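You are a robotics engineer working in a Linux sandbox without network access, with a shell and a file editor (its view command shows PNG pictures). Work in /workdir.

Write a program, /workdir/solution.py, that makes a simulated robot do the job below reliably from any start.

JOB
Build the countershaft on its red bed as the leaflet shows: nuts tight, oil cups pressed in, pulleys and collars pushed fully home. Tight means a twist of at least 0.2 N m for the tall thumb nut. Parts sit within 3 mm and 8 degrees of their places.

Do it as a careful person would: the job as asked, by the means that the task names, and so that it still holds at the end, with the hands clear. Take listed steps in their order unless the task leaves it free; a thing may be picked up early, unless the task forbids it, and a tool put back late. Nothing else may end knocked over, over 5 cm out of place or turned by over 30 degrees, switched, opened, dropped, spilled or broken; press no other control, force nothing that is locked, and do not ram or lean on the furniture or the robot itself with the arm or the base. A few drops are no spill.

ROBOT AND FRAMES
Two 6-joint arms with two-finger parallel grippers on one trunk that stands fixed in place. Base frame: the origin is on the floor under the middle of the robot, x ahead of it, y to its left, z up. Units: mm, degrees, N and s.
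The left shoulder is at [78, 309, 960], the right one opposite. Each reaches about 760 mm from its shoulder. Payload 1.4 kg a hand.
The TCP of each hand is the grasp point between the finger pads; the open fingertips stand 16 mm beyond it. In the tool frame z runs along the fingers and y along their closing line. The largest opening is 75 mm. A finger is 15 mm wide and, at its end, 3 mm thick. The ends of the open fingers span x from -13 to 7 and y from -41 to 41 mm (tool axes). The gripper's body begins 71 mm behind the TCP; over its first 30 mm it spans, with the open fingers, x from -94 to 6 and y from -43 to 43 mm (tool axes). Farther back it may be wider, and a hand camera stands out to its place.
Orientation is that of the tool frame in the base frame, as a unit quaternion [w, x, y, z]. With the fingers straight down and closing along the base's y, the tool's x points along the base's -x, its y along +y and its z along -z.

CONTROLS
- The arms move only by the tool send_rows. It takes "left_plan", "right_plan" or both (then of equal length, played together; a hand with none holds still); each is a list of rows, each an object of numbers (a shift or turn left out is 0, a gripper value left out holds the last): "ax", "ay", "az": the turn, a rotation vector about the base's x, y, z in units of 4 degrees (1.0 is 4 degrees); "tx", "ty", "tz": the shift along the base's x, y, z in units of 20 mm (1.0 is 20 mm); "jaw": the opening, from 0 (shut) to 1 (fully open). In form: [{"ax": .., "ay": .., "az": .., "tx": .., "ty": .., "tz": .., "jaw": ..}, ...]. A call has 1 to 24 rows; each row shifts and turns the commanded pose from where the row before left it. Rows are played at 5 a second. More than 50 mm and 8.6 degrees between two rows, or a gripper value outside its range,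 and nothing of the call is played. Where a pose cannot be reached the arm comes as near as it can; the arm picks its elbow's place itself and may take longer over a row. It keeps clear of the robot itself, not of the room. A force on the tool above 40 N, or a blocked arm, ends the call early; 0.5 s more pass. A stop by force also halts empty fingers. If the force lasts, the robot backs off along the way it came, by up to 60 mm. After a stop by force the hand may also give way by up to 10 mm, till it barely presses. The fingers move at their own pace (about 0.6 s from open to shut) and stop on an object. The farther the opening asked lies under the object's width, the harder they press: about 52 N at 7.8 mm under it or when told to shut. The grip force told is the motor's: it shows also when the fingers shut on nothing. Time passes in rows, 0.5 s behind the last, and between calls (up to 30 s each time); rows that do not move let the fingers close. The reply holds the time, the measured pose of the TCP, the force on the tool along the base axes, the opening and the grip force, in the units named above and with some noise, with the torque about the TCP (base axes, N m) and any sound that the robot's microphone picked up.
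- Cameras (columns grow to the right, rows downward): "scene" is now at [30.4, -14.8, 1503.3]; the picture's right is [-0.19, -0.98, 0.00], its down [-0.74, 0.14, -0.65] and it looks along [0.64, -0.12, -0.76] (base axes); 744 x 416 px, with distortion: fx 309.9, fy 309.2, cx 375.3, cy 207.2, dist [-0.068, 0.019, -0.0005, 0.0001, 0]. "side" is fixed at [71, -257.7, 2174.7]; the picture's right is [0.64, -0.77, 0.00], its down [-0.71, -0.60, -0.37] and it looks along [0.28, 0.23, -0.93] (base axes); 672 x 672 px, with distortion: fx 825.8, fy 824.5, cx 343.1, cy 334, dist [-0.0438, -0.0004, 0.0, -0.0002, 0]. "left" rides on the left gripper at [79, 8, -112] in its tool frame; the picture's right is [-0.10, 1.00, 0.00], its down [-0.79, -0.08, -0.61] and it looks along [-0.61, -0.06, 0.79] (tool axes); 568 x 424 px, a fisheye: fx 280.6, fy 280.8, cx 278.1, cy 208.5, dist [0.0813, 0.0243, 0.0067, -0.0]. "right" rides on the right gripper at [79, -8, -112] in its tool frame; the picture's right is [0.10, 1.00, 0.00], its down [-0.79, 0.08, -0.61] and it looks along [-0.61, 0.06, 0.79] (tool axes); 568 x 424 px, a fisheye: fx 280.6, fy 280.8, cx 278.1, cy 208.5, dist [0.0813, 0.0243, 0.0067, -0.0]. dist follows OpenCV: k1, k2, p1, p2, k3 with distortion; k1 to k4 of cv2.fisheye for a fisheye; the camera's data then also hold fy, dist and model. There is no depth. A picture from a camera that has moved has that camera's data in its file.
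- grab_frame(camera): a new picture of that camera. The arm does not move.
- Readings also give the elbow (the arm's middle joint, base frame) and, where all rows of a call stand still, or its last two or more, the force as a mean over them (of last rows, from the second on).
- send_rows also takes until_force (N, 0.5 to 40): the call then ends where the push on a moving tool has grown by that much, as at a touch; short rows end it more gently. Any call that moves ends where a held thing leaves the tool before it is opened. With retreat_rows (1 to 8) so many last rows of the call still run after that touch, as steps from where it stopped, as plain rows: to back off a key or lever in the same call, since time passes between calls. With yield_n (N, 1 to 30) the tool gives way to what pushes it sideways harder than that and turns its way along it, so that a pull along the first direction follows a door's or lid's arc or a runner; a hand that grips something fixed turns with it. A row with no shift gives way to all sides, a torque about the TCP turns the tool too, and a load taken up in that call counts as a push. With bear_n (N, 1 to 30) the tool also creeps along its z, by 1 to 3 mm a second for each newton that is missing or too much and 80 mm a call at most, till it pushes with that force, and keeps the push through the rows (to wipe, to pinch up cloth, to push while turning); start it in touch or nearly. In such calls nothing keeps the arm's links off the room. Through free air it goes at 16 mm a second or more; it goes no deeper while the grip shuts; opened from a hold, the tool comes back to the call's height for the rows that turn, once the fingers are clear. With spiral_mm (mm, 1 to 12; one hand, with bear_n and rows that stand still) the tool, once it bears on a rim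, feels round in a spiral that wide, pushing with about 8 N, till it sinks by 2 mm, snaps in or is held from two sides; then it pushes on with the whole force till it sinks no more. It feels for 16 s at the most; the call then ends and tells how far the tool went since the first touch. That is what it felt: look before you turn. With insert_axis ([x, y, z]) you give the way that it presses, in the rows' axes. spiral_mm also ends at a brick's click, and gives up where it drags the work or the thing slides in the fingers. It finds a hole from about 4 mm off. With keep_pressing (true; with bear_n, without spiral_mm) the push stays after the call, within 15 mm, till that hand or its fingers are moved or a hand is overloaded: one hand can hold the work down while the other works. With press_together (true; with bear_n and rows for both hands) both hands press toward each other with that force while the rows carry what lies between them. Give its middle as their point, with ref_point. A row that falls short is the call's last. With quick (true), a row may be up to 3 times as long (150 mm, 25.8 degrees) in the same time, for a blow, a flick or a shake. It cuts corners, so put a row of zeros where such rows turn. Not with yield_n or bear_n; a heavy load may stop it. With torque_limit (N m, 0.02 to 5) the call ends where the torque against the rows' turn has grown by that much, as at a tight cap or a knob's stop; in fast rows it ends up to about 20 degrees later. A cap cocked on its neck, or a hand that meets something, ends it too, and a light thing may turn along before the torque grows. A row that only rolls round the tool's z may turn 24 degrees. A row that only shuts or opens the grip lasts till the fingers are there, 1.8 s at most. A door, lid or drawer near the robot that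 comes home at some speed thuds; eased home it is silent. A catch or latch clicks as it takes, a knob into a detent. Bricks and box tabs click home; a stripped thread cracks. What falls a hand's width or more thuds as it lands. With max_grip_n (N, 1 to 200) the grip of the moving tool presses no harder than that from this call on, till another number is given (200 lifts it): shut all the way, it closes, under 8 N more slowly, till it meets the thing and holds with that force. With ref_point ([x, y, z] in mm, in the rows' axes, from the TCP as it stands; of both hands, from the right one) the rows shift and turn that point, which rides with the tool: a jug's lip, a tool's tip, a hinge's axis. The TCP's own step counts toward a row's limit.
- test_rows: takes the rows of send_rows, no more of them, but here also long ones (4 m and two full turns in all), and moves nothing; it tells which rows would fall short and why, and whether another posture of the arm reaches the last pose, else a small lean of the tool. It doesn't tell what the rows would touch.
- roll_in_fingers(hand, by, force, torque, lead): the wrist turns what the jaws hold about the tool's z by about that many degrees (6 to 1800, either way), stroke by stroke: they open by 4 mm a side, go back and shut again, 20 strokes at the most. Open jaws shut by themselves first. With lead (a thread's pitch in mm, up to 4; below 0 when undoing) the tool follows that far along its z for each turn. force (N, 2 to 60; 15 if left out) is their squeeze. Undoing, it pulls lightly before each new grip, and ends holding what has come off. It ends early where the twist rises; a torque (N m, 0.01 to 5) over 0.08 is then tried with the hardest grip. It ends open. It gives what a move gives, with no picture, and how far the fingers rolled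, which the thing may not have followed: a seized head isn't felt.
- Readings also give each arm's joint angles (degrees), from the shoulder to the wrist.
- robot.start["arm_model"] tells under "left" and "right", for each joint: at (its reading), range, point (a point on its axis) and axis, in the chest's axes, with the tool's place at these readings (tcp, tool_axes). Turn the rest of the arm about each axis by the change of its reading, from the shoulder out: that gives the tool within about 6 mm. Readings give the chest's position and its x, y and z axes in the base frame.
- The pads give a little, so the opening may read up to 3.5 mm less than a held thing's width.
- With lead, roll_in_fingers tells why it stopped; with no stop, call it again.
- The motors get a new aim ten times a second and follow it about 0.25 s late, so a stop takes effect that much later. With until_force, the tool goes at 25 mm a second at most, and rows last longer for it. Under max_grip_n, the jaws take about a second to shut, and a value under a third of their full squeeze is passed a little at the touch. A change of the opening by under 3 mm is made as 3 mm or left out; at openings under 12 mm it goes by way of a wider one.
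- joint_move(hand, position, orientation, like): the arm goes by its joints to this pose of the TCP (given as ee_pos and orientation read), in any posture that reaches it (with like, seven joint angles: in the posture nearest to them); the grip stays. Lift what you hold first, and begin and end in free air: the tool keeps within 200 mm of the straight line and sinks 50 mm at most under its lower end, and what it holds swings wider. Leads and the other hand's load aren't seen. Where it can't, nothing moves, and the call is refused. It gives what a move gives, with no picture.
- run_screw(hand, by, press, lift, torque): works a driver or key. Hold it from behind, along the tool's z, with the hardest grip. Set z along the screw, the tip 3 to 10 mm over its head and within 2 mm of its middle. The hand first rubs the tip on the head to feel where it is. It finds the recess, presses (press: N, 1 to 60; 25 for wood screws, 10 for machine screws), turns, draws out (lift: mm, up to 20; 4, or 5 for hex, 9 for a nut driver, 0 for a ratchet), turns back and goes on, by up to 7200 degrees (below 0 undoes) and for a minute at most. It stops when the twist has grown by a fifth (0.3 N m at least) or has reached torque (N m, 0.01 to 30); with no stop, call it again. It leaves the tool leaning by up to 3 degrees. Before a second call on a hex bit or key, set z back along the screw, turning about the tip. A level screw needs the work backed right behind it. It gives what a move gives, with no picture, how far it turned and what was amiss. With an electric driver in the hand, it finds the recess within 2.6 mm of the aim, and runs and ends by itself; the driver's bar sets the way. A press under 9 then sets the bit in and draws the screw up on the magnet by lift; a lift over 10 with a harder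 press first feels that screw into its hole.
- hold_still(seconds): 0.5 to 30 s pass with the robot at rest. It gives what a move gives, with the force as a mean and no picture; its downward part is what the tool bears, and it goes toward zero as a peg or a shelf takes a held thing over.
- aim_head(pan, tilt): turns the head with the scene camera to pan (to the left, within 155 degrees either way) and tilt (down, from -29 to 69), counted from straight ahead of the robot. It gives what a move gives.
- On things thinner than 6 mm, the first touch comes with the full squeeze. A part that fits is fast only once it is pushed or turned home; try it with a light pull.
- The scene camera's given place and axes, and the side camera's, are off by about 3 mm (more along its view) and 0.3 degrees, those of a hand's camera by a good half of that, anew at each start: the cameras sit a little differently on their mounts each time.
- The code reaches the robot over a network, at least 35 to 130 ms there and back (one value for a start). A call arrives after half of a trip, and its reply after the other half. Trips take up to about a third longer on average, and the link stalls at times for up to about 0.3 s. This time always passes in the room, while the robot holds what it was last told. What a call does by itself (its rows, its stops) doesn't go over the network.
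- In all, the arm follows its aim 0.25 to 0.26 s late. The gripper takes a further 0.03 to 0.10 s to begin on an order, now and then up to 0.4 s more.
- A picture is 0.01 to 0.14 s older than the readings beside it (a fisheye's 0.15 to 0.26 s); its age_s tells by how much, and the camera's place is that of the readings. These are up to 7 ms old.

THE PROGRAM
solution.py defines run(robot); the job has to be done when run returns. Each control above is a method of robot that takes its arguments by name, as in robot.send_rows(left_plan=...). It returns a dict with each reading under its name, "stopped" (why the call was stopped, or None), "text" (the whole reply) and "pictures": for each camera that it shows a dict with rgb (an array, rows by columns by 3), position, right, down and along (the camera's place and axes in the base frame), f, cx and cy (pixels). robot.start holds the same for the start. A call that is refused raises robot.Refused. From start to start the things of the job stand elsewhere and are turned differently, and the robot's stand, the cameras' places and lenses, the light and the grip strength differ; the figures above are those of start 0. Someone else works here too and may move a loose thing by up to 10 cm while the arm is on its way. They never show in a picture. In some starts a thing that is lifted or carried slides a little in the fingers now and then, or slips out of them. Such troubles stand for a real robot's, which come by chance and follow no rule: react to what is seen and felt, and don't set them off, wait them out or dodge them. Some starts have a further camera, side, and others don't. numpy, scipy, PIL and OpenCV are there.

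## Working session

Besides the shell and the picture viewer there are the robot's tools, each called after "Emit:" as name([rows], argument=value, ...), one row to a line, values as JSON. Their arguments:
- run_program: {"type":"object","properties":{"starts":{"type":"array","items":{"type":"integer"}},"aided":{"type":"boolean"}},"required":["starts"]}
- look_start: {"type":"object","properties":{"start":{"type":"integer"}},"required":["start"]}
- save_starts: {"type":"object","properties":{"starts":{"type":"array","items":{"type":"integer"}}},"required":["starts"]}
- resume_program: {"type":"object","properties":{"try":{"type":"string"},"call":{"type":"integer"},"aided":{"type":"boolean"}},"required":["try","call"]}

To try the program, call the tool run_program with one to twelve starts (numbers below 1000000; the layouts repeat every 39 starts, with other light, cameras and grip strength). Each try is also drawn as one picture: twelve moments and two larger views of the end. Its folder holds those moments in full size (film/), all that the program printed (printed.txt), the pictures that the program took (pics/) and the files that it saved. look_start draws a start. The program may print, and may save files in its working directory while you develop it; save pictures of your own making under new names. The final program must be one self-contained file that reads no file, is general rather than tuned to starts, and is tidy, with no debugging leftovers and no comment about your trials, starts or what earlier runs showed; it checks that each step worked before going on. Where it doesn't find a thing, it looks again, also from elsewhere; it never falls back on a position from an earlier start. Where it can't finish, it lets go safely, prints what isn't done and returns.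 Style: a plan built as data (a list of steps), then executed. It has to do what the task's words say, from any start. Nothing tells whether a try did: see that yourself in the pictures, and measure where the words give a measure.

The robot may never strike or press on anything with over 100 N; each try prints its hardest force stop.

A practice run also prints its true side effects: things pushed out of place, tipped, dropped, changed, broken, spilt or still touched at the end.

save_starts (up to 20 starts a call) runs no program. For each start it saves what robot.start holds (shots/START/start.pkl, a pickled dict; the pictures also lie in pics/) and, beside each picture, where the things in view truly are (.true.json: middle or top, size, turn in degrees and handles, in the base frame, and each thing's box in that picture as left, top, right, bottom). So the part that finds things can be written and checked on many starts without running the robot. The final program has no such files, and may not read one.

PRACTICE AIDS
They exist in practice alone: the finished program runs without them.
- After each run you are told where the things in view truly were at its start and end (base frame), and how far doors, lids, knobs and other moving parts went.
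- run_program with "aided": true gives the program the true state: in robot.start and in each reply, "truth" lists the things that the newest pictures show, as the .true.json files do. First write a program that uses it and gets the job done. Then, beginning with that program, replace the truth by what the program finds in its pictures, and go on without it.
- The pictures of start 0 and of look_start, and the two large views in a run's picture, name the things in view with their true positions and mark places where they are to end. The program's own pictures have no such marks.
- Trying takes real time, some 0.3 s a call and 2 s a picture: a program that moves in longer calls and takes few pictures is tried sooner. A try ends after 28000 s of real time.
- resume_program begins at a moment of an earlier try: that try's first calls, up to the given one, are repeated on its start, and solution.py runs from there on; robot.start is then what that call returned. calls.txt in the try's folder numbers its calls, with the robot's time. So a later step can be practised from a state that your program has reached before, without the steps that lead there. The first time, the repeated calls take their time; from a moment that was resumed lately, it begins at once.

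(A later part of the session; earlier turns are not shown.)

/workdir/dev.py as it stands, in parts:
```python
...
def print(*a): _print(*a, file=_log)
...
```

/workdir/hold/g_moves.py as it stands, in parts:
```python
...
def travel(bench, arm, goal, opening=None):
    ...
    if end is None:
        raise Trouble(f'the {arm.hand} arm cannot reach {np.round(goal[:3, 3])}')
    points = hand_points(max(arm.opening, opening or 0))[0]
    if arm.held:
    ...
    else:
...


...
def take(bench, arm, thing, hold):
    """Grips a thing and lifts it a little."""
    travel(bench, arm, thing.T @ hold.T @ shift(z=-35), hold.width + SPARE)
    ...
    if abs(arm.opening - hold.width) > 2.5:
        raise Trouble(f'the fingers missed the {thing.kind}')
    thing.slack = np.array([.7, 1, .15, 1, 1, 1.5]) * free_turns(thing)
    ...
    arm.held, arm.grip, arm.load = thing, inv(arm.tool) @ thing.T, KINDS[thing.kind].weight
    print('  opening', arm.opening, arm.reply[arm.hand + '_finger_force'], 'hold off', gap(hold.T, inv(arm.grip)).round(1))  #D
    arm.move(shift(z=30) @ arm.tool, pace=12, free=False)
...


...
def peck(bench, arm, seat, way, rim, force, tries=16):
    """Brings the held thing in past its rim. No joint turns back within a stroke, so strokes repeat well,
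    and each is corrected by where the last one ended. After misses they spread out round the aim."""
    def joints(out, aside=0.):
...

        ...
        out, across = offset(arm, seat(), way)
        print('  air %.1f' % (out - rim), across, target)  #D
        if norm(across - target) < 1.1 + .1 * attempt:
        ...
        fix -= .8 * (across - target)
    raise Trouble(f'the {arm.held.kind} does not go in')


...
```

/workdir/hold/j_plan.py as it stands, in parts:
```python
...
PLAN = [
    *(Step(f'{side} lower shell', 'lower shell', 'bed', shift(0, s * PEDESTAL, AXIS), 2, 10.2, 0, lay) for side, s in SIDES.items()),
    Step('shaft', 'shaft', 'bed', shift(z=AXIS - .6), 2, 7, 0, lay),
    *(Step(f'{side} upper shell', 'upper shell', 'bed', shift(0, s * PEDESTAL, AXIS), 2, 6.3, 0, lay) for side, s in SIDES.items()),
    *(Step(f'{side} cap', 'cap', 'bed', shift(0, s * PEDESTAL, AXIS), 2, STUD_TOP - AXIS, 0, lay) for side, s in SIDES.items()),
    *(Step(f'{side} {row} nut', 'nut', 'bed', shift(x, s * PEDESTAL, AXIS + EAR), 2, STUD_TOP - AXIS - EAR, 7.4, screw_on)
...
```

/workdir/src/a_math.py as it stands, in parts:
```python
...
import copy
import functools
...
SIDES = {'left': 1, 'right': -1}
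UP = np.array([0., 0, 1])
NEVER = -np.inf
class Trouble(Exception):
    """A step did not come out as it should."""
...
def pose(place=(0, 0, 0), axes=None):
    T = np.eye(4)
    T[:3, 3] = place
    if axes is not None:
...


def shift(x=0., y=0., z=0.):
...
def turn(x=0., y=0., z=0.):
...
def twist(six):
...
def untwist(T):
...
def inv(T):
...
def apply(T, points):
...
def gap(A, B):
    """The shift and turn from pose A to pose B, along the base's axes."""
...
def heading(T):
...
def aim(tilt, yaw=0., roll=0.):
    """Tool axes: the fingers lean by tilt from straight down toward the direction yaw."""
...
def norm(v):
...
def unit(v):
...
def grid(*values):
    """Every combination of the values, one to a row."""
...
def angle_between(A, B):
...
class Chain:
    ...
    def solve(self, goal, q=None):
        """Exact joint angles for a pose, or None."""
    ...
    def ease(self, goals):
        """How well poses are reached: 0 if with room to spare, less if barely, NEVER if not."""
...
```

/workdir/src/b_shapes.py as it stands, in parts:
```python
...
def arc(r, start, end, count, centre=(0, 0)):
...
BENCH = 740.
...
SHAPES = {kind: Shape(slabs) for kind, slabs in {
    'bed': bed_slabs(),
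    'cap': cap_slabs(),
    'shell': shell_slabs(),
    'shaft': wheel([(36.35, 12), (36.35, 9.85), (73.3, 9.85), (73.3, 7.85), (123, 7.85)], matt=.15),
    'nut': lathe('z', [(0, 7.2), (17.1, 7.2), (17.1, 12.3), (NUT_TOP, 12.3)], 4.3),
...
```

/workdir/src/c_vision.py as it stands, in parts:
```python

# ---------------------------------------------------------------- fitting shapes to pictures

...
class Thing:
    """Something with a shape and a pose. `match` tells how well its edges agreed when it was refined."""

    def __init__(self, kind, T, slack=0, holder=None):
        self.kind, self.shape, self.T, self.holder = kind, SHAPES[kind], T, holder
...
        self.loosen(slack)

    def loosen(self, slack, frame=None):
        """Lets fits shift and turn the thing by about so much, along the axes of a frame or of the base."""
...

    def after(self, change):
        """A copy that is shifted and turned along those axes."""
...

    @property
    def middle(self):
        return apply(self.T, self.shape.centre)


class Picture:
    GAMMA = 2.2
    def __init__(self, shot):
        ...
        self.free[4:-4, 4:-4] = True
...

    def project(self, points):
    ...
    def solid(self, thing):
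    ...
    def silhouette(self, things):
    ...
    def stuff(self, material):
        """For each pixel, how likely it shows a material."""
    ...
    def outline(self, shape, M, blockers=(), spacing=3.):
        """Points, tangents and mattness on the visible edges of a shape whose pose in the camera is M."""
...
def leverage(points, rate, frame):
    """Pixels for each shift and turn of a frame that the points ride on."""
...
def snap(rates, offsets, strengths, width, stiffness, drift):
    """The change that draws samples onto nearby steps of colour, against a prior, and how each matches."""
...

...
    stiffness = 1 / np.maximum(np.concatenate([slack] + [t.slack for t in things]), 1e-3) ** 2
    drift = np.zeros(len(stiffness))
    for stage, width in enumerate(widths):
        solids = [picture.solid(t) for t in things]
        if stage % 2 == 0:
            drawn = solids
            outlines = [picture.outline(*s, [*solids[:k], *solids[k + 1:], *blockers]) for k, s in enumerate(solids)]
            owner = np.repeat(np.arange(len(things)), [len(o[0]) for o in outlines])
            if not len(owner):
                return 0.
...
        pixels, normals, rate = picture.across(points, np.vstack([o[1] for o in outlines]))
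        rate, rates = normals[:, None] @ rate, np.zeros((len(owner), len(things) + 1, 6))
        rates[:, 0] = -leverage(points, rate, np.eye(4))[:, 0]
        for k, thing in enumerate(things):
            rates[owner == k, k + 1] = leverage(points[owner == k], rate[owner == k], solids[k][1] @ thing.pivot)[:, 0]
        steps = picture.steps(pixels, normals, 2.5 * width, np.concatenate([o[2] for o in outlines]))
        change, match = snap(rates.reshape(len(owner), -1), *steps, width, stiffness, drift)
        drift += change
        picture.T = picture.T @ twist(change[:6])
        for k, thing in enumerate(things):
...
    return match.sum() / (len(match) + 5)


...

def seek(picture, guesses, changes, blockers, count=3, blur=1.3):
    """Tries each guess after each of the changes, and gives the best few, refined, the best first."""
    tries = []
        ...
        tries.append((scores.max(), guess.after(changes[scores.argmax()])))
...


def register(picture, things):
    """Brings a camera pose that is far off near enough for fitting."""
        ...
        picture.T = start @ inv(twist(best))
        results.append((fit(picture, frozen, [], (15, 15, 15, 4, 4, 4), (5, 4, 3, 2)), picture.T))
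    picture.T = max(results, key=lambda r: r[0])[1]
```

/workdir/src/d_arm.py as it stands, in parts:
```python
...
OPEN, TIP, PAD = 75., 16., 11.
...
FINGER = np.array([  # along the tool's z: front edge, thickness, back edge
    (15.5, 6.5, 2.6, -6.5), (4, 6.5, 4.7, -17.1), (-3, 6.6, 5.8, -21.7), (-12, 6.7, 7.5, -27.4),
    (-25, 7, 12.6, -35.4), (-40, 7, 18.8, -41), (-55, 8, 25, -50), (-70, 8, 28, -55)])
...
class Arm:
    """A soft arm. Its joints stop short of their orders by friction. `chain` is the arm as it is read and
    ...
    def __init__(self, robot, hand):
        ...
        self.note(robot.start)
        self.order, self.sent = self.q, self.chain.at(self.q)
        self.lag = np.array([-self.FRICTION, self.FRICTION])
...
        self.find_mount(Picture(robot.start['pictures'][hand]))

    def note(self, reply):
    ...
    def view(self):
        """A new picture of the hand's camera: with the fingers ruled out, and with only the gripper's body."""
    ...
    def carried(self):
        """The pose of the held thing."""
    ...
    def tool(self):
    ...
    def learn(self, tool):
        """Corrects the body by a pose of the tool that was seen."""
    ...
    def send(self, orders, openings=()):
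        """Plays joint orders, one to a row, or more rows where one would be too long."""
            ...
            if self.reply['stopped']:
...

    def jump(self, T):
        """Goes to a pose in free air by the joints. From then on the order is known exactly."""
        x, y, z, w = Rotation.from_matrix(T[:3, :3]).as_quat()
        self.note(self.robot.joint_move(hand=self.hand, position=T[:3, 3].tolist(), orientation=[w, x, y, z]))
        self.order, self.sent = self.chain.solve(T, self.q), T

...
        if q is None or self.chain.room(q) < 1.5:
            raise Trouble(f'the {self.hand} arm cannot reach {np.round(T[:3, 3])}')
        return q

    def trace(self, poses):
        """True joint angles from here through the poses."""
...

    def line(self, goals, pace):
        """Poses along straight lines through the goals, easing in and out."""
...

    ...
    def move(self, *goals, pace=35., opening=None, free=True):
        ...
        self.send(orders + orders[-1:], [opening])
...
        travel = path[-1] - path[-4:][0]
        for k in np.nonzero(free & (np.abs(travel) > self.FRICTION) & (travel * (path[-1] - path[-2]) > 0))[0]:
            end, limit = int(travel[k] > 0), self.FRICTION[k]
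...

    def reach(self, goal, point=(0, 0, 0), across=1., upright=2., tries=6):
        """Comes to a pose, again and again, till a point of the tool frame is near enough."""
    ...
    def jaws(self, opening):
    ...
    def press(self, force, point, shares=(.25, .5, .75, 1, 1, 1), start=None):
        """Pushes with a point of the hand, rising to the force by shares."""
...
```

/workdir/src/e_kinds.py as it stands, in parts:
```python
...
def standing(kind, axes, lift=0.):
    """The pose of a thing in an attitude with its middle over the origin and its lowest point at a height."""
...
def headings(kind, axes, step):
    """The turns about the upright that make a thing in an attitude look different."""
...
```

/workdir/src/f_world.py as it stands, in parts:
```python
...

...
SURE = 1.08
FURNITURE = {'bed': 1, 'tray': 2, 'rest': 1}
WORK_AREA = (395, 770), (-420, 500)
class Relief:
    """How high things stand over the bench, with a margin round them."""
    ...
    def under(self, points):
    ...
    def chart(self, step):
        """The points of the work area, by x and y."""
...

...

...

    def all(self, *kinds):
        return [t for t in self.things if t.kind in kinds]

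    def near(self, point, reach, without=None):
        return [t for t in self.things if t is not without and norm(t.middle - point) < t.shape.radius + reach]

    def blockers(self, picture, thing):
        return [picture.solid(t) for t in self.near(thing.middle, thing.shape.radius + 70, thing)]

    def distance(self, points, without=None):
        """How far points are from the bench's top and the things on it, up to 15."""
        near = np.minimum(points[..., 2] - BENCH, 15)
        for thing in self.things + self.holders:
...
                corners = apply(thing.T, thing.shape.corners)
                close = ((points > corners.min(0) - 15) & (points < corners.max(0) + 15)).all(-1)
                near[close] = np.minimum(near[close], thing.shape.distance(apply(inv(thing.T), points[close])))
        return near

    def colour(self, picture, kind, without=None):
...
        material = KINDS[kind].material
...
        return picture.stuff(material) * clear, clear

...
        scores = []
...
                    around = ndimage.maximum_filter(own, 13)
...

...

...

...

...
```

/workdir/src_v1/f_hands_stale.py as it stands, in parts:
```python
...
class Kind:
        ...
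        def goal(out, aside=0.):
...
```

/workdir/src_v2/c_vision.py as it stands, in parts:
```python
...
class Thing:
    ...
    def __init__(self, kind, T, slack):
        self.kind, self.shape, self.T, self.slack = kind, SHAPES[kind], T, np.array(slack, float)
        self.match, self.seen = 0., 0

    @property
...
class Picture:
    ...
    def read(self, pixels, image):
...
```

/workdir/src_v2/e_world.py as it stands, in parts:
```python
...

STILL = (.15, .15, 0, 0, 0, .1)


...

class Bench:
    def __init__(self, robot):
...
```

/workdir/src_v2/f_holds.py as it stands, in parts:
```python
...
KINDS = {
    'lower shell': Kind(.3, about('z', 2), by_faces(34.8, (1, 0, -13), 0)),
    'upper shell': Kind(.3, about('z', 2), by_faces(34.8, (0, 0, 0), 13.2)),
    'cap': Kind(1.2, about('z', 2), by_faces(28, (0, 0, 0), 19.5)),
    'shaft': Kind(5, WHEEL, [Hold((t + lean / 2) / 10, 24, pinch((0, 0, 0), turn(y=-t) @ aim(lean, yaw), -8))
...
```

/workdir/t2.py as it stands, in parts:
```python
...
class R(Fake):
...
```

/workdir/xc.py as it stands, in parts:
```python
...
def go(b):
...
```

```bash
cd /workdir; python3 - <<'E'
s=open('src/c_vision.py').read()
a=s.index("def fit(picture"); b=s.index("def seek(")
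s=s[:a]+'''def fit(picture, things, blockers, slack, widths=(3, 2, 1.3, .9, .7)):
    """Moves the camera and the things, each within its slack, till the edges agree; tells how well they do."""
    stiffness = 1 / np.maximum(np.concatenate([slack] + [t.slack for t in things]), 1e-3) ** 2
    drift = np.zeros(len(stiffness))
    for stage, width in enumerate(widths):
        solids = [picture.solid(t) for t in things]
        if stage % 2 == 0:
            drawn = solids
            outlines = [picture.outline(*s, [*solids[:k], *solids[k + 1:], *blockers]) for k, s in enumerate(solids)]
            owner = np.repeat(np.arange(len(things)), [len(o[0]) for o in outlines])
            if not len(owner):
                return 0.
        points = np.vstack([apply(M @ inv(N), o[0]) for (_, M), (_, N), o in zip(solids, drawn, outlines)])
        pixels, normals, rate = picture.across(points, np.vstack([o[1] for o in outlines]))
        rate, rates = normals[:, None] @ rate, np.zeros((len(owner), len(things) + 1, 6))
        rates[:, 0] = -leverage(points, rate, np.eye(4))[:, 0]
        for k, thing in enumerate(things):
            rates[owner == k, k + 1] = leverage(points[owner == k], rate[owner == k], solids[k][1] @ thing.pivot)[:, 0]
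        steps = picture.steps(pixels, normals, 2.5 * width, np.concatenate([o[2] for o in outlines]))
        change, match = snap(rates.reshape(len(owner), -1), *steps, width, stiffness, drift)
        drift += change
        picture.T = picture.T @ twist(change[:6])
        for k, thing in enumerate(things):
            thing.T = thing.after(change[6 * k + 6:6 * k + 12]).T
    return match.sum() / (len(match) + 5)


def refine(thing, views, widths=(2, 1.3, .9, .7)):
    """A copy of a thing, moved within its slack till its edges agree with pictures, each with what blocks it there."""
    thing, drift = copy.copy(thing), np.zeros(6)
    for width in widths:
        samples = []
        for picture, blockers in views:
            shape, M = picture.solid(thing)
            points, tangents, matt = picture.outline(shape, M, blockers)
            if len(points):
                pixels, normals, rate = picture.across(points, tangents)
                samples.append((leverage(points, normals[:, None] @ rate, M @ thing.pivot)[:, 0],
                                *picture.steps(pixels, normals, 2.5 * width, matt)))
        if not samples:
            thing.match = 0.
            break
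        change, match = snap(*map(np.concatenate, zip(*samples)), width, 1 / np.maximum(thing.slack, 1e-3) ** 2, drift)
        thing, drift = thing.after(change), drift + change
        thing.match = match.sum() / (len(match) + 5)
    return thing


'''+s[b:]
a=s.index("    best = [thing for _, thing in sorted(tries"); b=s.index("def register(")
s=s[:a]+'''    best = [refine(thing, [(picture, blockers)]) for _, thing in sorted(tries, key=lambda t: -t[0])[:count]]
    return sorted(best, key=lambda t: -t.match)


'''+s[b:]
s=s.replace("and gives the best few, fitted.","and gives the best few, refined, the best first.")
s=s.replace("fit(picture, frozen, slack=(15, 15, 15, 4, 4, 4), widths=(5, 4, 3, 2))","fit(picture, frozen, [], (15, 15, 15, 4, 4, 4), (5, 4, 3, 2))")
s=s.replace('''    def adopt(self, other):
        self.T, self.match, self.seen = other.T, other.match, other.seen

''','')
s=s.replace("        self.match, self.seen = 0., 0\n","        self.match = 0.\n")
s=s.replace("`match` tells how well its edges agreed at the `seen` points last tried.","`match` tells how well its edges agreed when it was refined.")
s=s.replace("        self.maps = {}\n","        self.maps, self.match = {}, 0.\n")
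open('src/c_vision.py','w').write(s)

s=open('src/d_arm.py').read()
s=s.replace('''                self.order, self.sent = self.q, self.chain.at(self.q)
                raise Trouble(f'the {self.hand} arm was stopped: {self.reply["stopped"]}')
''','''                why = self.reply['stopped']
                self.jump(self.chain.at(self.q + self.lag.mean(0)))
                raise Trouble(why)
            if self.held and self.emptied:
                raise Trouble(f'the {self.held.kind} has left the fingers')
''')
s=s.replace('''        self.order, self.sent = self.chain.solve(T, self.q), T
        x, y, z, w = Rotation.from_matrix(T[:3, :3]).as_quat()
        self.note(self.robot.joint_move(hand=self.hand, position=T[:3, 3].tolist(), orientation=[w, x, y, z]))
''','''        x, y, z, w = Rotation.from_matrix(T[:3, :3]).as_quat()
        self.note(self.robot.joint_move(hand=self.hand, position=T[:3, 3].tolist(), orientation=[w, x, y, z]))
        self.order, self.sent = self.chain.solve(T, self.q), T
''')
s=s.replace("self.held, self.grip, self.source, self.load = None, None, None, 0.","self.held, self.grip, self.width, self.source, self.load = None, None, 0., None, 0.")
s=s.replace('''    @property
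    def pull(self):''','''    @property
    def emptied(self):
        return self.opening < self.width - 4

    @property
    def pull(self):''')
s=s.replace('''        travel = path[-1] - path[-4:][0]
''','''        if free and (np.abs(self.order - self.q - self.sag - self.lag.mean(0)) > 2 * self.FRICTION + 1).any():
            raise Trouble(f'something is in the way of the {self.hand} arm')
        travel = path[-1] - path[-4:][0]
''')
open('src/d_arm.py','w').write(s)

s=open('src/f_world.py').read()
a=s.index("class Bench:")
s=s[:a]+'''class Scene:
    """The things on the bench, and how to find them in pictures."""

    def __init__(self):
        self.things, self.holders = [], []

    def all(self, *kinds):
        return [t for t in self.things if t.kind in kinds]

    def near(self, point, reach, without=None):
        return [t for t in self.things if t is not without and norm(t.middle - point) < t.shape.radius + reach]

    def blockers(self, picture, thing):
        return [picture.solid(t) for t in self.near(thing.middle, thing.shape.radius + 70, thing)]

    def distance(self, points, without=None):
        """How far points are from the bench's top and the things on it, up to 15."""
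        near = np.minimum(points[..., 2] - BENCH, 15)
        for thing in self.things + self.holders:
            if thing is not without:
                corners = apply(thing.T, thing.shape.corners)
                close = ((points > corners.min(0) - 15) & (points < corners.max(0) + 15)).all(-1)
                near[close] = np.minimum(near[close], thing.shape.distance(apply(inv(thing.T), points[close])))
        return near

    def colour(self, picture, kind, without=None):
        """How likely each pixel shows a kind's material, and where none of the other things is in the way."""
        material = KINDS[kind].material
        others = [t for t in self.things if t is not without and (t.kind not in FURNITURE or KINDS[t.kind].material == material)]
        clear = picture.free & ~picture.silhouette(others)
        return picture.stuff(material) * clear, clear

    def evidence(self, pictures, thing):
        """How well a thing's edges and colour agree with the pictures, up to 2. NaN if none shows enough of it."""
        scores = []
        for picture in pictures:
            if picture.free[picture.spots(apply(thing.T, thing.shape.corners))].mean() > .7:
                trial = refine(Thing(thing.kind, thing.T, (1, 1, 0, 0, 0, 1)), [(picture, self.blockers(picture, thing))], (1.5, 1, .7))
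                own, (colour, clear) = picture.silhouette([trial]), self.colour(picture, thing.kind, thing)
                if clear[own].sum() > .6 * own.sum() + 30:
                    around = ndimage.maximum_filter(own, 13)
                    scores.append(trial.match + 2 * colour[own].sum() / (clear[own].sum() + colour[around].sum()))
        return sum(scores) / (len(scores) + .03) if scores else np.nan

    def detect(self, picture, kind, ways):
        """Things of a kind that a picture may show besides the known ones, lying in one of the ways given."""
        radius, size = SHAPES[kind].radius, np.ptp(SHAPES[kind].corners, axis=0).min()
        ground = Relief([] if kind in FURNITURE else self.all(*FURNITURE)).chart(3)
        far = norm(ground - picture.T[:3, 3])
        shown = self.colour(picture, kind)[0][picture.spots(ground.reshape(-1, 3) + min(.7 * size, 25) * UP)]
        density = ndimage.gaussian_filter(shown.reshape(far.shape), radius / 8)
        peaks = (density == ndimage.maximum_filter(density, int(radius / 2))) & (density > .06) & (far < 300 + 12 * radius * (radius > 50))
        span = np.linspace(-1, 1, 21) * (6 + radius / 2.4)
        changes = grid(span, span, [0], [0], [0], np.linspace(-6, 6, 3 if radius < 50 else 5))
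        for k in np.argsort(-density[peaks])[:5]:
            for axes, lift, holder in ways:
                things = [Thing(kind, shift(*ground[peaks][k]) @ yaw @ standing(kind, axes, lift), (2, 2, 0, 0, 0, 4), holder)
                          for yaw in headings(kind, axes, 15)]
                blockers = self.blockers(picture, things[0])
                if radius > 50:
                    blur = max(1.3, round(.06 * span[-1] * picture.focal[0] / far[peaks][k]))
                    things = seek(picture, things, changes, blockers, 3, blur)
                yield from seek(picture, things, changes / (4 if radius > 50 else 1), blockers, 2)

    def candidates(self, picture, kinds, fallen):
        """What a picture may show of some kinds, laid out or else fallen in any way; the likeliest first."""
        found = [(self.evidence([picture], thing), thing) for kind in kinds for thing in
                 self.detect(picture, kind, KINDS[kind].kit + [(axes, 0, None) for axes, _ in KINDS[kind].rests if fallen])]
        return [thing for _, thing in sorted((f for f in found if f[0] > SURE - .2 * fallen), key=lambda f: -f[0])]

    def identify(self, pictures, wanted, fallen=False):
        """Adds as many things of each kind as are wanted, if the pictures show them; gives them."""
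        found = [(0, thing) for picture in pictures for thing in self.candidates(picture, wanted, fallen)[:12 if fallen else None]]
        for _, thing in found * fallen:
            leaning = Thing(thing.kind, thing.T, (2, 2, 2, 8, 8, 8))
            found.append((.07, refine(leaning, [(p, self.blockers(p, thing)) for p in pictures], (4, 3, 2, 1.3, .9, .7))))
        scores = np.nan_to_num([self.evidence(pictures, thing) - doubt for doubt, thing in found])
        added, wanted = [], collections.Counter(wanted)
        for k in np.argsort(-scores):
            thing = found[k][1]
            apart = all(t.shape.distance(apply(inv(t.T), thing.middle)) > 5 and norm(t.middle - thing.middle) > 18 for t in added)
            if apart or fallen and (scores > scores[k]).sum() < 5: print('    cand', thing.kind, round(scores[k], 2), thing.middle.round(1), thing.T[2, :3], found[k][0], 'taken' * bool(apart and scores[k] > SURE and wanted[thing.kind]))  #D
            if scores[k] > SURE and wanted[thing.kind] and apart:
                wanted[thing.kind] -= 1
                thing.loosen(NEW)
                added.append(thing)
        self.things += added
        return added


class Bench(Scene):
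    """The scene with the robot at work in it."""

    def __init__(self, robot):
        super().__init__()
        self.robot = robot
        self.arms = {hand: Arm(robot, hand) for hand in SIDES}
        self.placed, self.busy, self.doubtful = {}, None, None

    def loose(self):
        return [t for t in self.things if t.kind not in FURNITURE and t not in self.placed.values()]

    def unseat(self, thing):
        self.placed = {name: t for name, t in self.placed.items() if t is not thing}

    def lose(self, thing):
        """Strikes out a thing that is not where it was thought to be."""
        self.unseat(thing)
        self.things, self.doubtful = [t for t in self.things if t is not thing], thing.middle

    def glance(self, arm):
        """Takes a picture with the hand's camera, and corrects the arm's body and the things by it. Gives it with
        the fingers ruled out and as it is. Its `match` is 0 if it does not show what is known."""
        picture, bare = arm.view()
        things = self.near(picture.T[:3, 3], 330 if arm.trained else 600)
        held = [(arm.held.shape, inv(arm.mount) @ arm.grip)] if arm.held else []
        for wide in (False, True)[not arm.trained:]:
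            if things and picture.match < .62:
                trial, copies = copy.copy(picture), [copy.copy(t) for t in things]
                if wide:
                    register(trial, copies)
                match = fit(trial, copies, held, (2, 2, 2, .6, .6, .6))
                jump = gap(arm.tool, trial.T @ inv(arm.mount))
                if match < .62: print('    fit', wide, round(match, 2), jump.round(1))  #D
                if match > max(picture.match, .5) and (not arm.trained or norm(jump[:3]) < 12 and norm(jump[3:]) < 2.5):
                    picture.match, bare.T, fitted = match, trial.T, copies
        if picture.match:
            picture.T = bare.T
            arm.learn(picture.T @ inv(arm.mount))
            for thing, other in zip(things, fitted):
                thing.T = other.T
        return picture, bare

    def look(self, arm, slid=(.1, .1, .3, .1, .3, .1)):
        """A glance that has to show what is known, and that also corrects the grip on a held thing."""
        picture, bare = self.glance(arm)
        if not picture.match:
            raise Trouble('the bench does not look as it did')
        if arm.held:
            self.check_grip(arm, bare, slid)
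        return picture

    def check_grip(self, arm, picture, slack):
        """Fits the held thing, which can only slide and turn between the pads."""
        thing = arm.held
        thing.T = arm.carried
        thing.loosen(slack, arm.pads)
        blockers = self.blockers(picture, thing)
        best = refine(thing, [(picture, blockers)], (1.3, .9, .7))
        if self.distance(apply(thing.T, thing.shape.corners)).min() > 2:
            thing.loosen((.3, .1, 1, .1, 1.5, .1), arm.pads)
            guesses = [thing.after([0, 0, 0, 0, angle, 0]) for angle in range(-18, 19, 6)]
            slid = seek(picture, guesses, grid(range(-4, 5), [0], range(-12, 3), [0], (-2, 0, 2), [0]), blockers)[0]
            print('    grip', round(best.match, 2), round(slid.match, 2), untwist(inv(arm.pads) @ slid.T @ thing.pivot).round(1))  #D
            best = slid if slid.match > best.match + .1 else best
        thing.T, thing.match, arm.grip = best.T, best.match, inv(arm.tool) @ best.T
'''
s=s.replace("STILL = (.15, .15, 0, 0, 0, .1)\n","NEW, STILL = (1.5, 1.5, 0, 0, 0, .7), (.15, .15, 0, 0, 0, .1)\nSURE = 1.08\n")
open('src/f_world.py','w').write(s)
E
cat > src/g_routes.py <<'E'


# ---------------------------------------------------------------- choosing a hand, a hold and a route

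SPARE = 14.
# The part is taken at the pose `start` in the hold given. If it cannot go to its seat so, it is set down at `stop`.
Route = collections.namedtuple('Route', 'score arm thing start hold stop')


def hand_points(opening):
    """Points on the fingers, the gripper's body, the camera and the wrist, and the berth that each needs."""
    at = np.r_[np.linspace(0, 2, 7), np.linspace(2.3, 7, 10)]
    z, front, thickness, back = (np.interp(at, range(len(FINGER)), column) for column in FINGER.T)
    fingers = [np.c_[front + share * (back - front), side * (opening / 2 + t * thickness), z]
               for side in (-1, 1) for share, t in ((0, 0), (0, 1), (.5, 0), (.5, .7), (1, 0), (1, .4))]
    body = grid(np.linspace(-94, 6, 7), np.linspace(-43, 43, 7), (-71, -100))
    camera = [(x, y, z) for x, z in ((62, -112), (79, -95), (96, -112), (79, -135)) for y in (-21, 0, 21)]
    wrist = [np.c_[arc(45, 0, 330, 12, (-44, 0)), np.full(12, z)] for z in (-135, -170, -205)]
    points = np.vstack([*fingers, body, camera, *wrist])
    return points, np.interp(points[:, 2], (-71, -20), (5, 0))


def rate(bench, arm, poses, openings, wanted, moves=(), without=None):
    """Scores tool poses by the arm's ease there and after each of the moves, and by the hand's berth."""
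    scores = np.min([arm.body.ease(move @ poses) for move in (LEVEL, *moves)], 0)
    openings = np.broadcast_to(openings, len(poses))
    for opening in np.unique(openings):
        rows = (scores > NEVER) & (openings == opening)
        points, berth = hand_points(opening)
        clear = (bench.distance(apply(poses[rows], points), without) - berth).min(1)
        scores[rows] += np.where(clear > 0, 2 * np.minimum(clear - wanted, 0), NEVER)
    return scores


def suit(bench, arm, thing, T, spare, wanted, moves=(shift(z=70),), among=True):
    """The tool's poses, by twin and hold, on a part at the pose T, and their scores. Steep fingers are best."""
    _, widths, holds = map(np.array, zip(*KINDS[thing.kind].holds))
    poses = (T @ KINDS[thing.kind].twins)[:, None] @ holds
    tilts = np.degrees(np.arccos(-poses[..., 2, 2].clip(-1, 1)))
    scores, steep = np.full(tilts.shape, NEVER), (tilts < 68) & among
    if steep.any():
        scores[steep] = rate(bench, arm, poses[steep], (widths + 0 * tilts)[steep] + spare, wanted, moves, thing)
    return poses, scores - tilts / 15 - 3 * poses[..., 2, 0].clip(0)


def free_spots(bench, thing):
    """Flat and free places before each arm and between them, and which arms they serve."""
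    ground = Relief([t for t in bench.things + bench.holders if t is not thing]).chart(2)
    heights = ground[..., 2]
    flat = (ndimage.morphological_gradient(heights, 3) < 1) & (heights < BENCH + 13)
    room = 2 * ndimage.distance_transform_edt(np.pad(flat, 1))[1:-1, 1:-1]
    middle = bench.placed['bed'].middle[1]
    for side in (1, 0, -1):
        scores = np.where(room > 22, room.clip(0, 40) - norm(ground[..., :2] - (450, middle + 230 * side)) / 10, NEVER)
        yield ground.reshape(-1, 3)[scores.argmax()], [arm for arm in bench.arms.values() if arm.side * side >= 0]


def stops(bench, thing, ends):
    """For each arm and hold, the best way to go on by setting the part down and taking it anew: its score, and the
    part's pose as it is let go. `ends` are each arm's scores for the holds at the seat."""
    kind, picks, drops = KINDS[thing.kind], [], {arm: [] for arm in ends}
    costs = np.array([hold.cost for hold in kind.holds])
    for (point, arms), (axes, tips) in itertools.product(free_spots(bench, thing), kind.rests):
        for yaw in headings(thing.kind, axes, 45) if len(tips) else ():
            lying = shift(*point) @ yaw @ standing(thing.kind, axes)
            if bench.distance(apply(shift(z=4) @ lying, thing.shape.corners), thing).min() > 2:
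                for arm, tip in itertools.product(arms, tips):
                    T = shift(*point) @ yaw @ standing(thing.kind, tip @ axes)
                    scores = suit(bench, arm, thing, T, 10, 2)[1] - angle_between(tip, LEVEL) / 20
                    drops[arm].append((len(picks), scores.max(0), T @ kind.twins[scores.argmax(0)]))
                picks.append({arm: suit(bench, arm, thing, lying, SPARE, 4)[1].max(0) - costs for arm in arms})
    values, onward = dict(ends), {}
    for _ in range(3 * bool(picks)):
        worth = [max((scores + values[arm]).max() for arm, scores in pick.items()) - 10 for pick in picks]
        for arm in filter(drops.get, ends):
            scores = np.array([worth[k] + there for k, there, _ in drops[arm]])
            onward[arm] = scores.max(0), [drops[arm][k][2][h] for h, k in enumerate(scores.argmax(0))]
            values[arm] = np.maximum(ends[arm], onward[arm][0])
    return onward


def choose_route(bench, seat, whim):
    """The best route for one of the loose parts that fit a seat. With some whim, one of the better ones."""
    things = [t for t in bench.loose() if t.kind == seat.step.kind]
    kind, routes = KINDS[seat.step.kind], []
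    costs = np.array([hold.cost for hold in kind.holds]) + whim * np.random.default_rng(whim).random(len(kind.holds))

    def offer(arm, thing, onward, ends, tools):
        """Adds the best way of an arm to take a thing and bring it to the end that belongs to the hold."""
        poses, scores = suit(bench, arm, thing, thing.T, SPARE, 4, among=onward > NEVER)
        scores = scores + onward - costs - angle_between(poses, tools) / 40
        twin, h = np.unravel_index(scores.argmax(), scores.shape)
        across = max(0, -arm.side * (thing.middle - seat.at()[:3, 3])[1]) + max(0, -arm.side * seat.step.at[1, 3])
        hold = kind.holds[h]._replace(T=inv(ends[h]) @ tools[h])
        if scores[twin, h] > NEVER:
            routes.append(Route(scores[twin, h] - across / 50, arm, thing, poses[twin, h] @ inv(hold.T), hold, ends[h]))

    ends, holds = {}, np.array([hold.T for hold in kind.holds])
    for arm in bench.arms.values():
        seated = min(things, key=lambda t: norm(t.middle - seat.at()[:3, 3]))
        poses, scores = suit(bench, arm, seated, seat.at(seat.step.rest), 4, 2, seat.moves())
        ends[arm] = scores.max(0)
        for thing in things:
            offer(arm, thing, ends[arm], [seat.at(seat.step.rest)] * len(holds), poses[scores.argmax(0), range(len(holds))])
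    routes = [route._replace(stop=None) for route in routes]
    for thing in () if routes else things:
        for arm, (onward, places) in stops(bench, thing, ends).items():
            offer(arm, thing, onward, places, np.array(places) @ holds)
    if not routes:
        raise Trouble(f'no hand can take the {seat.step.kind} to its place')
    return max(routes, key=lambda route: route.score)
E
sed -i 's/^import functools$/import functools\nimport itertools/' src/a_math.py
cat > src/h_moves.py <<'E'


# ---------------------------------------------------------------- moving about and looking round

def travel(bench, arm, goal, opening=None):
    """Goes up, across over everything, and down to a pose. The other arm makes way first."""
    if bench.busy not in (None, arm):
        park(bench)
    bench.busy = arm
    relief, end = Relief(bench.things + bench.holders, 6), arm.body.solve(goal)
    if end is None:
        raise Trouble(f'the {arm.hand} arm cannot reach {np.round(goal[:3, 3])}')
    points = hand_points(max(arm.opening, opening or 0))[0]
    if arm.held:
        points = np.vstack([points, apply(arm.grip, arm.held.shape.corners)])
    floor = BENCH + 70 * bool(missing(bench))
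    count = 3 + int(norm(gap(arm.tool, goal) * np.repeat([1, 3], 3)) / 8)
    poses = np.array([arm.body.at(q) for q in np.linspace(arm.joints, end, count)])
    swept = apply(poses, points)
    clear = (poses[:, 2, 3] + (relief.under(swept).clip(floor) - swept[..., 2]).max(1)).max() + 14
    poses[:, 2, 3] = np.maximum(clear, np.linspace(poses[0, 2, 3], goal[2, 3], count))
    if clear > arm.tool[2, 3] + 5:
        arm.move(poses[0], pace=25)
    if clear > goal[2, 3] + 5:
        arm.move(*poses[1:], opening=opening)
        arm.move(goal, pace=25)
    else:
        arm.move(*poses[1:-1], goal, opening=opening)


def parking(arm):
    return shift(390, 420 * arm.side, 930) @ aim(15)


def park(bench):
    if bench.busy:
        travel(bench, bench.busy, parking(bench.busy))
        bench.busy = None


def survey(bench, point, distance=210, tilt=0, aside=0, arm=None):
    """Looks at a point past the open fingers, as nearly from the distance and the direction given as will do."""
    arm = arm or bench.arms['left' if point[1] > bench.placed['bed'].middle[1] else 'right']
    yaw = np.degrees(np.arctan2(*(point - arm.chain.points[0])[1::-1])) / 2
    options = grid(range(0, 61, 5), range(-60, 61, 10), range(0, 81, 20))
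    poses = np.array([shift(*point) @ aim(t, yaw + a) @ shift(.3 * (distance + d) - 79, 0, 112 - .95 * (distance + d))
                      for t, a, d in options])
    scores = rate(bench, arm, poses, OPEN, 12) - np.abs(options - (tilt, aside * arm.side, 0)) @ (.1, .05, .05)
    scores[poses[:, 2, 3] < BENCH + 100 * bool(missing(bench))] = NEVER
    travel(bench, arm, poses[scores.argmax()], OPEN)
    return bench.glance(arm)[0]


def missing(bench):
    """How many parts of each kind are not accounted for."""
    known = bench.things + [arm.held for arm in bench.arms.values() if arm.held]
    return collections.Counter(step.kind for step in PLAN) - collections.Counter(t.kind for t in known)


def furniture(bench):
    """The bed, the trays and the shaft's rest as the head's camera shows them, and its picture."""
    park(bench)
    for pan, tilt in ((0, 54), (12, 48), (-12, 60)):
        bench.robot.aim_head(pan=pan, tilt=tilt)
        scene, picture = Scene(), Picture(bench.robot.grab_frame(camera='scene')['pictures']['scene'])
        for kind, count in FURNITURE.items():
            scene.identify([picture], {kind: count})
        if len(scene.things) == sum(FURNITURE.values()):
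            break
    return scene, picture


def take_stock(bench):
    """Finds the furniture from the head, and then, from the hands, the parts as they are laid out on it."""
    for arm in bench.arms.values():
        arm.jump(parking(arm))
    bench.things, bench.holders, pictures = furniture(bench)[0].things, [], []
    if not bench.all('bed'):
        raise Trouble('the bed is not in sight')
    bed = bench.placed['bed'] = bench.all('bed')[0]
    bed.T = max(bed.T @ HALF_TURN, key=lambda T: T[0, 0])
    for arm in bench.arms.values():
        arm.trained = False
        front = np.mean([t.middle for t in bench.all('rest', 'bed') + bench.all('rest')], 0) * (1, 1, 0) + BENCH * UP
        for point, distance, tilt in ((bed.middle + (0, 90 * arm.side, -40), 300, 20), (front, 250, 10)):
            picture = survey(bench, point, distance, tilt, -10, arm)
            arm.trained |= picture.match > 0
        pictures.append(picture)
        for tray in bench.all('tray'):
            if (tray.middle - bed.middle)[1] * arm.side > 0:
                pictures += [survey(bench, tray.middle + (x, 0, 0), 240, arm=arm) for x in (-65, 55)]
    pictures = [p for p in pictures if p.match]
    for thing in bench.identify(pictures, missing(bench)):
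        if thing.holder:
            below = Relief(bench.all(*FURNITURE)).under(thing.middle)
            bench.holders.append(Thing(thing.holder, shift(*thing.middle[:2], below) @ turn(z=heading(thing.T))))
    for picture in pictures:
        fit(picture, bench.near(picture.T[:3, 3], 330), [], (2, 2, 2, .6, .6, .6))
    for thing in bench.things:
        thing.loosen(STILL)


def follow_furniture(bench):
    """Checks from the head whether a piece of furniture was moved, and takes along what is on it."""
    scene, picture = furniture(bench)
    for piece in bench.all(*FURNITURE):
        found = min(scene.all(piece.kind), key=lambda t: norm(t.middle - piece.middle), default=piece)
        T = min(found.T @ HALF_TURN, key=lambda T: angle_between(T, piece.T))
        change = gap(piece.T, T)
        print('  furniture', piece.kind, change.round(1))  #D
        if (12 < norm(change[:3]) or 6 < abs(change[5])) and norm(change[:3]) < 160:
            if not Scene().evidence([picture], piece) > Scene().evidence([picture], found) - .25:
                move, size = T @ inv(piece.T), piece.shape.corners.max(0)[:2]
                riders = [t for t in bench.things + bench.holders if (np.abs(apply(inv(piece.T), t.middle)[:2]) < size).all()]
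                for thing in set(riders + list(bench.placed.values()) * (piece.kind == 'bed')):
                    thing.T = move @ thing.T


def search(bench):
    """Checks the loose parts round the place that is in doubt, and looks farther afield for any that are missing."""
    first = bench.placed['bed'].middle if bench.doubtful is None else bench.doubtful
    spots = grid((450, 560, 670), range(-360, 481, 120), [BENCH])
    for point in [np.r_[first[:2], BENCH + 20], *spots[np.argsort(norm(spots - first))]]:
        picture = survey(bench, point, 230)
        for thing in bench.loose() * bool(picture.match):
            if norm(thing.middle - point) < 150 and bench.evidence([picture], thing) < .9:
                print('  gone', thing.kind, thing.middle, bench.evidence([picture], thing))  #D
                bench.lose(thing)
        hints = bench.candidates(picture, missing(bench), True)
        for aside in (35, -35):
            if hints and missing(bench):
                second = survey(bench, hints[0].middle, 200, 35, aside, bench.busy)
                for thing in bench.identify([picture, second], missing(bench), True):
                    thing.loosen(STILL)
                    hints = [t for t in hints if norm(t.middle - thing.middle) > 25]
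        if not missing(bench):
            bench.doubtful = None
            return
    raise Trouble('not to be found: ' + ', '.join(missing(bench)))


# ---------------------------------------------------------------- taking and placing

def take(bench, route):
    """Grips a thing and lifts it a little."""
    arm, thing, hold = route.arm, route.thing, route.hold
    thing.T = route.start
    thing.loosen(STILL)
    travel(bench, arm, thing.T @ hold.T @ shift(z=-35), hold.width + SPARE)
    picture = bench.look(arm)
    thing.loosen((1, 1, .1, .2, .2, 1.5))
    blockers, span = bench.blockers(picture, thing), np.arange(-7, 7.1)
    there = refine(thing, [(picture, blockers)])
    aside = seek(picture, [thing], grid(span, span, [0], [0], [0], range(-12, 13, 3)), blockers)[0]
    print('  found', round(there.match, 2), gap(thing.T, there.T).round(1), round(aside.match, 2), gap(thing.T, aside.T).round(1))  #D
    if max(there.match, aside.match) < .4:
        bench.lose(thing)
        raise Trouble(f'the {thing.kind} is no longer where it was')
    thing.T = aside.T if aside.match > there.match + .05 else there.T
    thing.loosen((.4, .4, .1, .1, .1, .5))
    arm.move(thing.T @ hold.T @ shift(z=-2.5), pace=12, free=False)
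    bench.look(arm)
    ok = arm.reach(thing.T @ hold.T, across=1.5, upright=1, tries=10)
    print('  take', thing.kind, ok, gap(arm.tool, thing.T @ hold.T).round(1), 'c', bench.robot.n)  #D
    arm.jaws(0)
    thing.loosen(STILL)
    bare = bench.glance(arm)[1]
    bench.lose(thing)
    if abs(arm.opening + 1 - hold.width) > 2.5:
        raise Trouble(f'the fingers missed the {thing.kind}')
    pads = shift(z=PAD)
    off = untwist(inv(arm.tool @ pads) @ thing.T @ hold.T @ pads)
    print('  opening', arm.opening, arm.reply[arm.hand + '_finger_force'], 'off', off.round(1))  #D
    arm.grip = pads @ twist(off * (1, 0, 1, 0, 1, 0)) @ inv(hold.T @ pads)
    arm.held, arm.width, arm.source, arm.load, bench.doubtful = thing, arm.opening, thing.T, KINDS[thing.kind].weight, None
    bench.check_grip(arm, bare, (.7, .2, .1, .2, .3, .2))
    arm.move(shift(z=30) @ arm.tool, pace=12, free=False)
    bench.look(arm, (.2, .15, .7, .3, 1.5, .3))


def let_go(bench, arm, spare=10):
    thing, arm.held, arm.load = arm.held, None, 0.
    thing.T = arm.carried
    thing.loosen(STILL)
    bench.things.append(thing)
    arm.jaws(arm.opening + spare)


def withdraw(arm):
    arm.move(arm.tool @ shift(z=-35), pace=12, free=False)


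def set_down(bench, arm, T):
    """Lowers the held thing to a pose and lets go. How it then lies is in doubt."""
    travel(bench, arm, shift(z=12) @ T @ inv(arm.grip))
    bench.glance(arm)
    arm.reach(shift(z=3) @ T @ inv(arm.grip), arm.grip[:3, 3])
    arm.move(T @ inv(arm.grip), pace=6, free=False)
    arm.press(-2 * UP, arm.carried[:3, 3], (.5, 1, 1))
    bench.doubtful = arm.held.middle * 0 + T[:3, 3]
    let_go(bench, arm)
    withdraw(arm)


def peck(bench, arm, seat, aside=0., tries=16):
    """Brings the held thing in past its rim. No joint turns back within a stroke, so strokes repeat well,
    and each is corrected by where the last one ended. After misses they spread out round the aim."""
    def joints(out, across=0.):
        return arm.trace([shift(*(aside + across + np.zeros(3))) @ seat.at(out) @ inv(arm.grip)], arm.body.solve)[-1]

    def offset():
        out, across = seat.offset(arm.carried)
        return out - rim, across - aside

    rim, way = seat.step.rim, seat.way
    sense = np.where(joints(rim - 3) < joints(rim + 3), -1, 1)
    plane = np.array([unit(np.cross(way, [1, 0, 0])), unit(np.cross(way, np.cross(way, [1, 0, 0])))])
    fix, misses = np.zeros(3), 0
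    for attempt in range(tries):
        near = joints(rim + 3.5, fix)
        far = near - sense * np.maximum(sense * (near - joints(rim + 16, fix)), .8)
        if attempt:
            back = shift(*(-way * max(9 - offset()[0], 1))) @ arm.tool
            arm.move(back, arm.body.at(far), pace=12, free=False)
        else:
            travel(bench, arm, arm.body.at(far))
        if not attempt or misses % 3 == 2:
            bench.look(arm)
            if rate(bench, arm, seat.at(seat.step.rest + 1.5)[None] @ inv(arm.grip), arm.opening, 0)[0] == NEVER:
                raise Trouble(f'the {arm.held.kind} has shifted too far in the fingers')
        target = .5 * np.sqrt(max(misses - 1, 0)) * np.array([np.cos(2.4 * misses), np.sin(2.4 * misses)]) @ plane
        near, end = joints(rim + 3.5, fix + target), joints(rim - 3, fix + target)
        lead = arm.lead([near - sense, near])[0] - near
        arm.send([far + (near - far) * share + lead for share in (.25, .5, .7, .85, .95, 1, 1)])
        out, across = offset()
        print('  air %.1f' % out, across, target)  #D
        if norm(across - target) < 1.1 + .1 * attempt:
            arm.send([q + lead for q in np.linspace(near, end, 4)[1:]])
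            start, point = arm.order, arm.carried[:3, 3]
            arm.press(3 * way, point)
            if offset()[0] > -4:
                arm.press(3 * way, point, (1.3, 1.6, 2, 2, 1), start)
            bench.look(arm)
            out, across = offset()
            print('  peck', attempt, round(out, 1), across, 'part', gap(seat.at(), arm.carried))  #D
            if out < -3.2:
                bench.placed[seat.step.name] = arm.held
                return
            misses += 1
        fix -= .8 * (across - target)
    arm.move(shift(*(-12 * way)) @ arm.tool, pace=12, free=False)
    raise Trouble(f'the {arm.held.kind} does not go in')


def nudge(arm, point, way):
    """Eases the held thing along a way, a little harder each time, till it is level with a point."""
    def out():
        return (point - arm.carried[:3, 3]) @ way

    step = .15
    for _ in range(16):
        before = out()
        if before < .4:
            return
        arm.press(step * way, arm.carried[:3, 3], (1, 1))
        step = min(1.4 * step, .4) if before - out() < .15 else .12
E
python3 - <<'E'
s=open('/workdir/src/h_moves.py').read()
s=s.replace("        return arm.trace([shift(*(aside + across + np.zeros(3))) @ seat.at(out) @ inv(arm.grip)], arm.body.solve)[-1]","        return arm.posture(pose(aside + across) @ seat.at(out) @ inv(arm.grip))")
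s=s.replace("""    relief, end = Relief(bench.things + bench.holders, 6), arm.body.solve(goal)
    if end is None:
        raise Trouble(f'the {arm.hand} arm cannot reach {np.round(goal[:3, 3])}')
""","""    relief, end = Relief(bench.things + bench.holders, 6), arm.posture(goal)
""")
s=s.replace("arm.held.middle * 0 + T[:3, 3]","T[:3, 3]")
open('/workdir/src/h_moves.py','w').write(s)
s=open('/workdir/src/d_arm.py').read()
a=s.index("    def trace(self"); b=s.index("    def line(self")
s=s[:a]+'''    def posture(self, T, near=None):
        """True joint angles for a pose."""
        q = self.body.solve(T, near)
        if q is None or self.chain.room(q) < 1.5:
            raise Trouble(f'the {self.hand} arm cannot reach {np.round(T[:3, 3])}')
        return q

    def trace(self, poses):
        """True joint angles from here through the poses."""
        return list(itertools.accumulate(poses, lambda q, T: self.posture(T, q), initial=self.joints))

'''+s[b:]
open('/workdir/src/d_arm.py','w').write(s)
E
```

```text
(no output)
```

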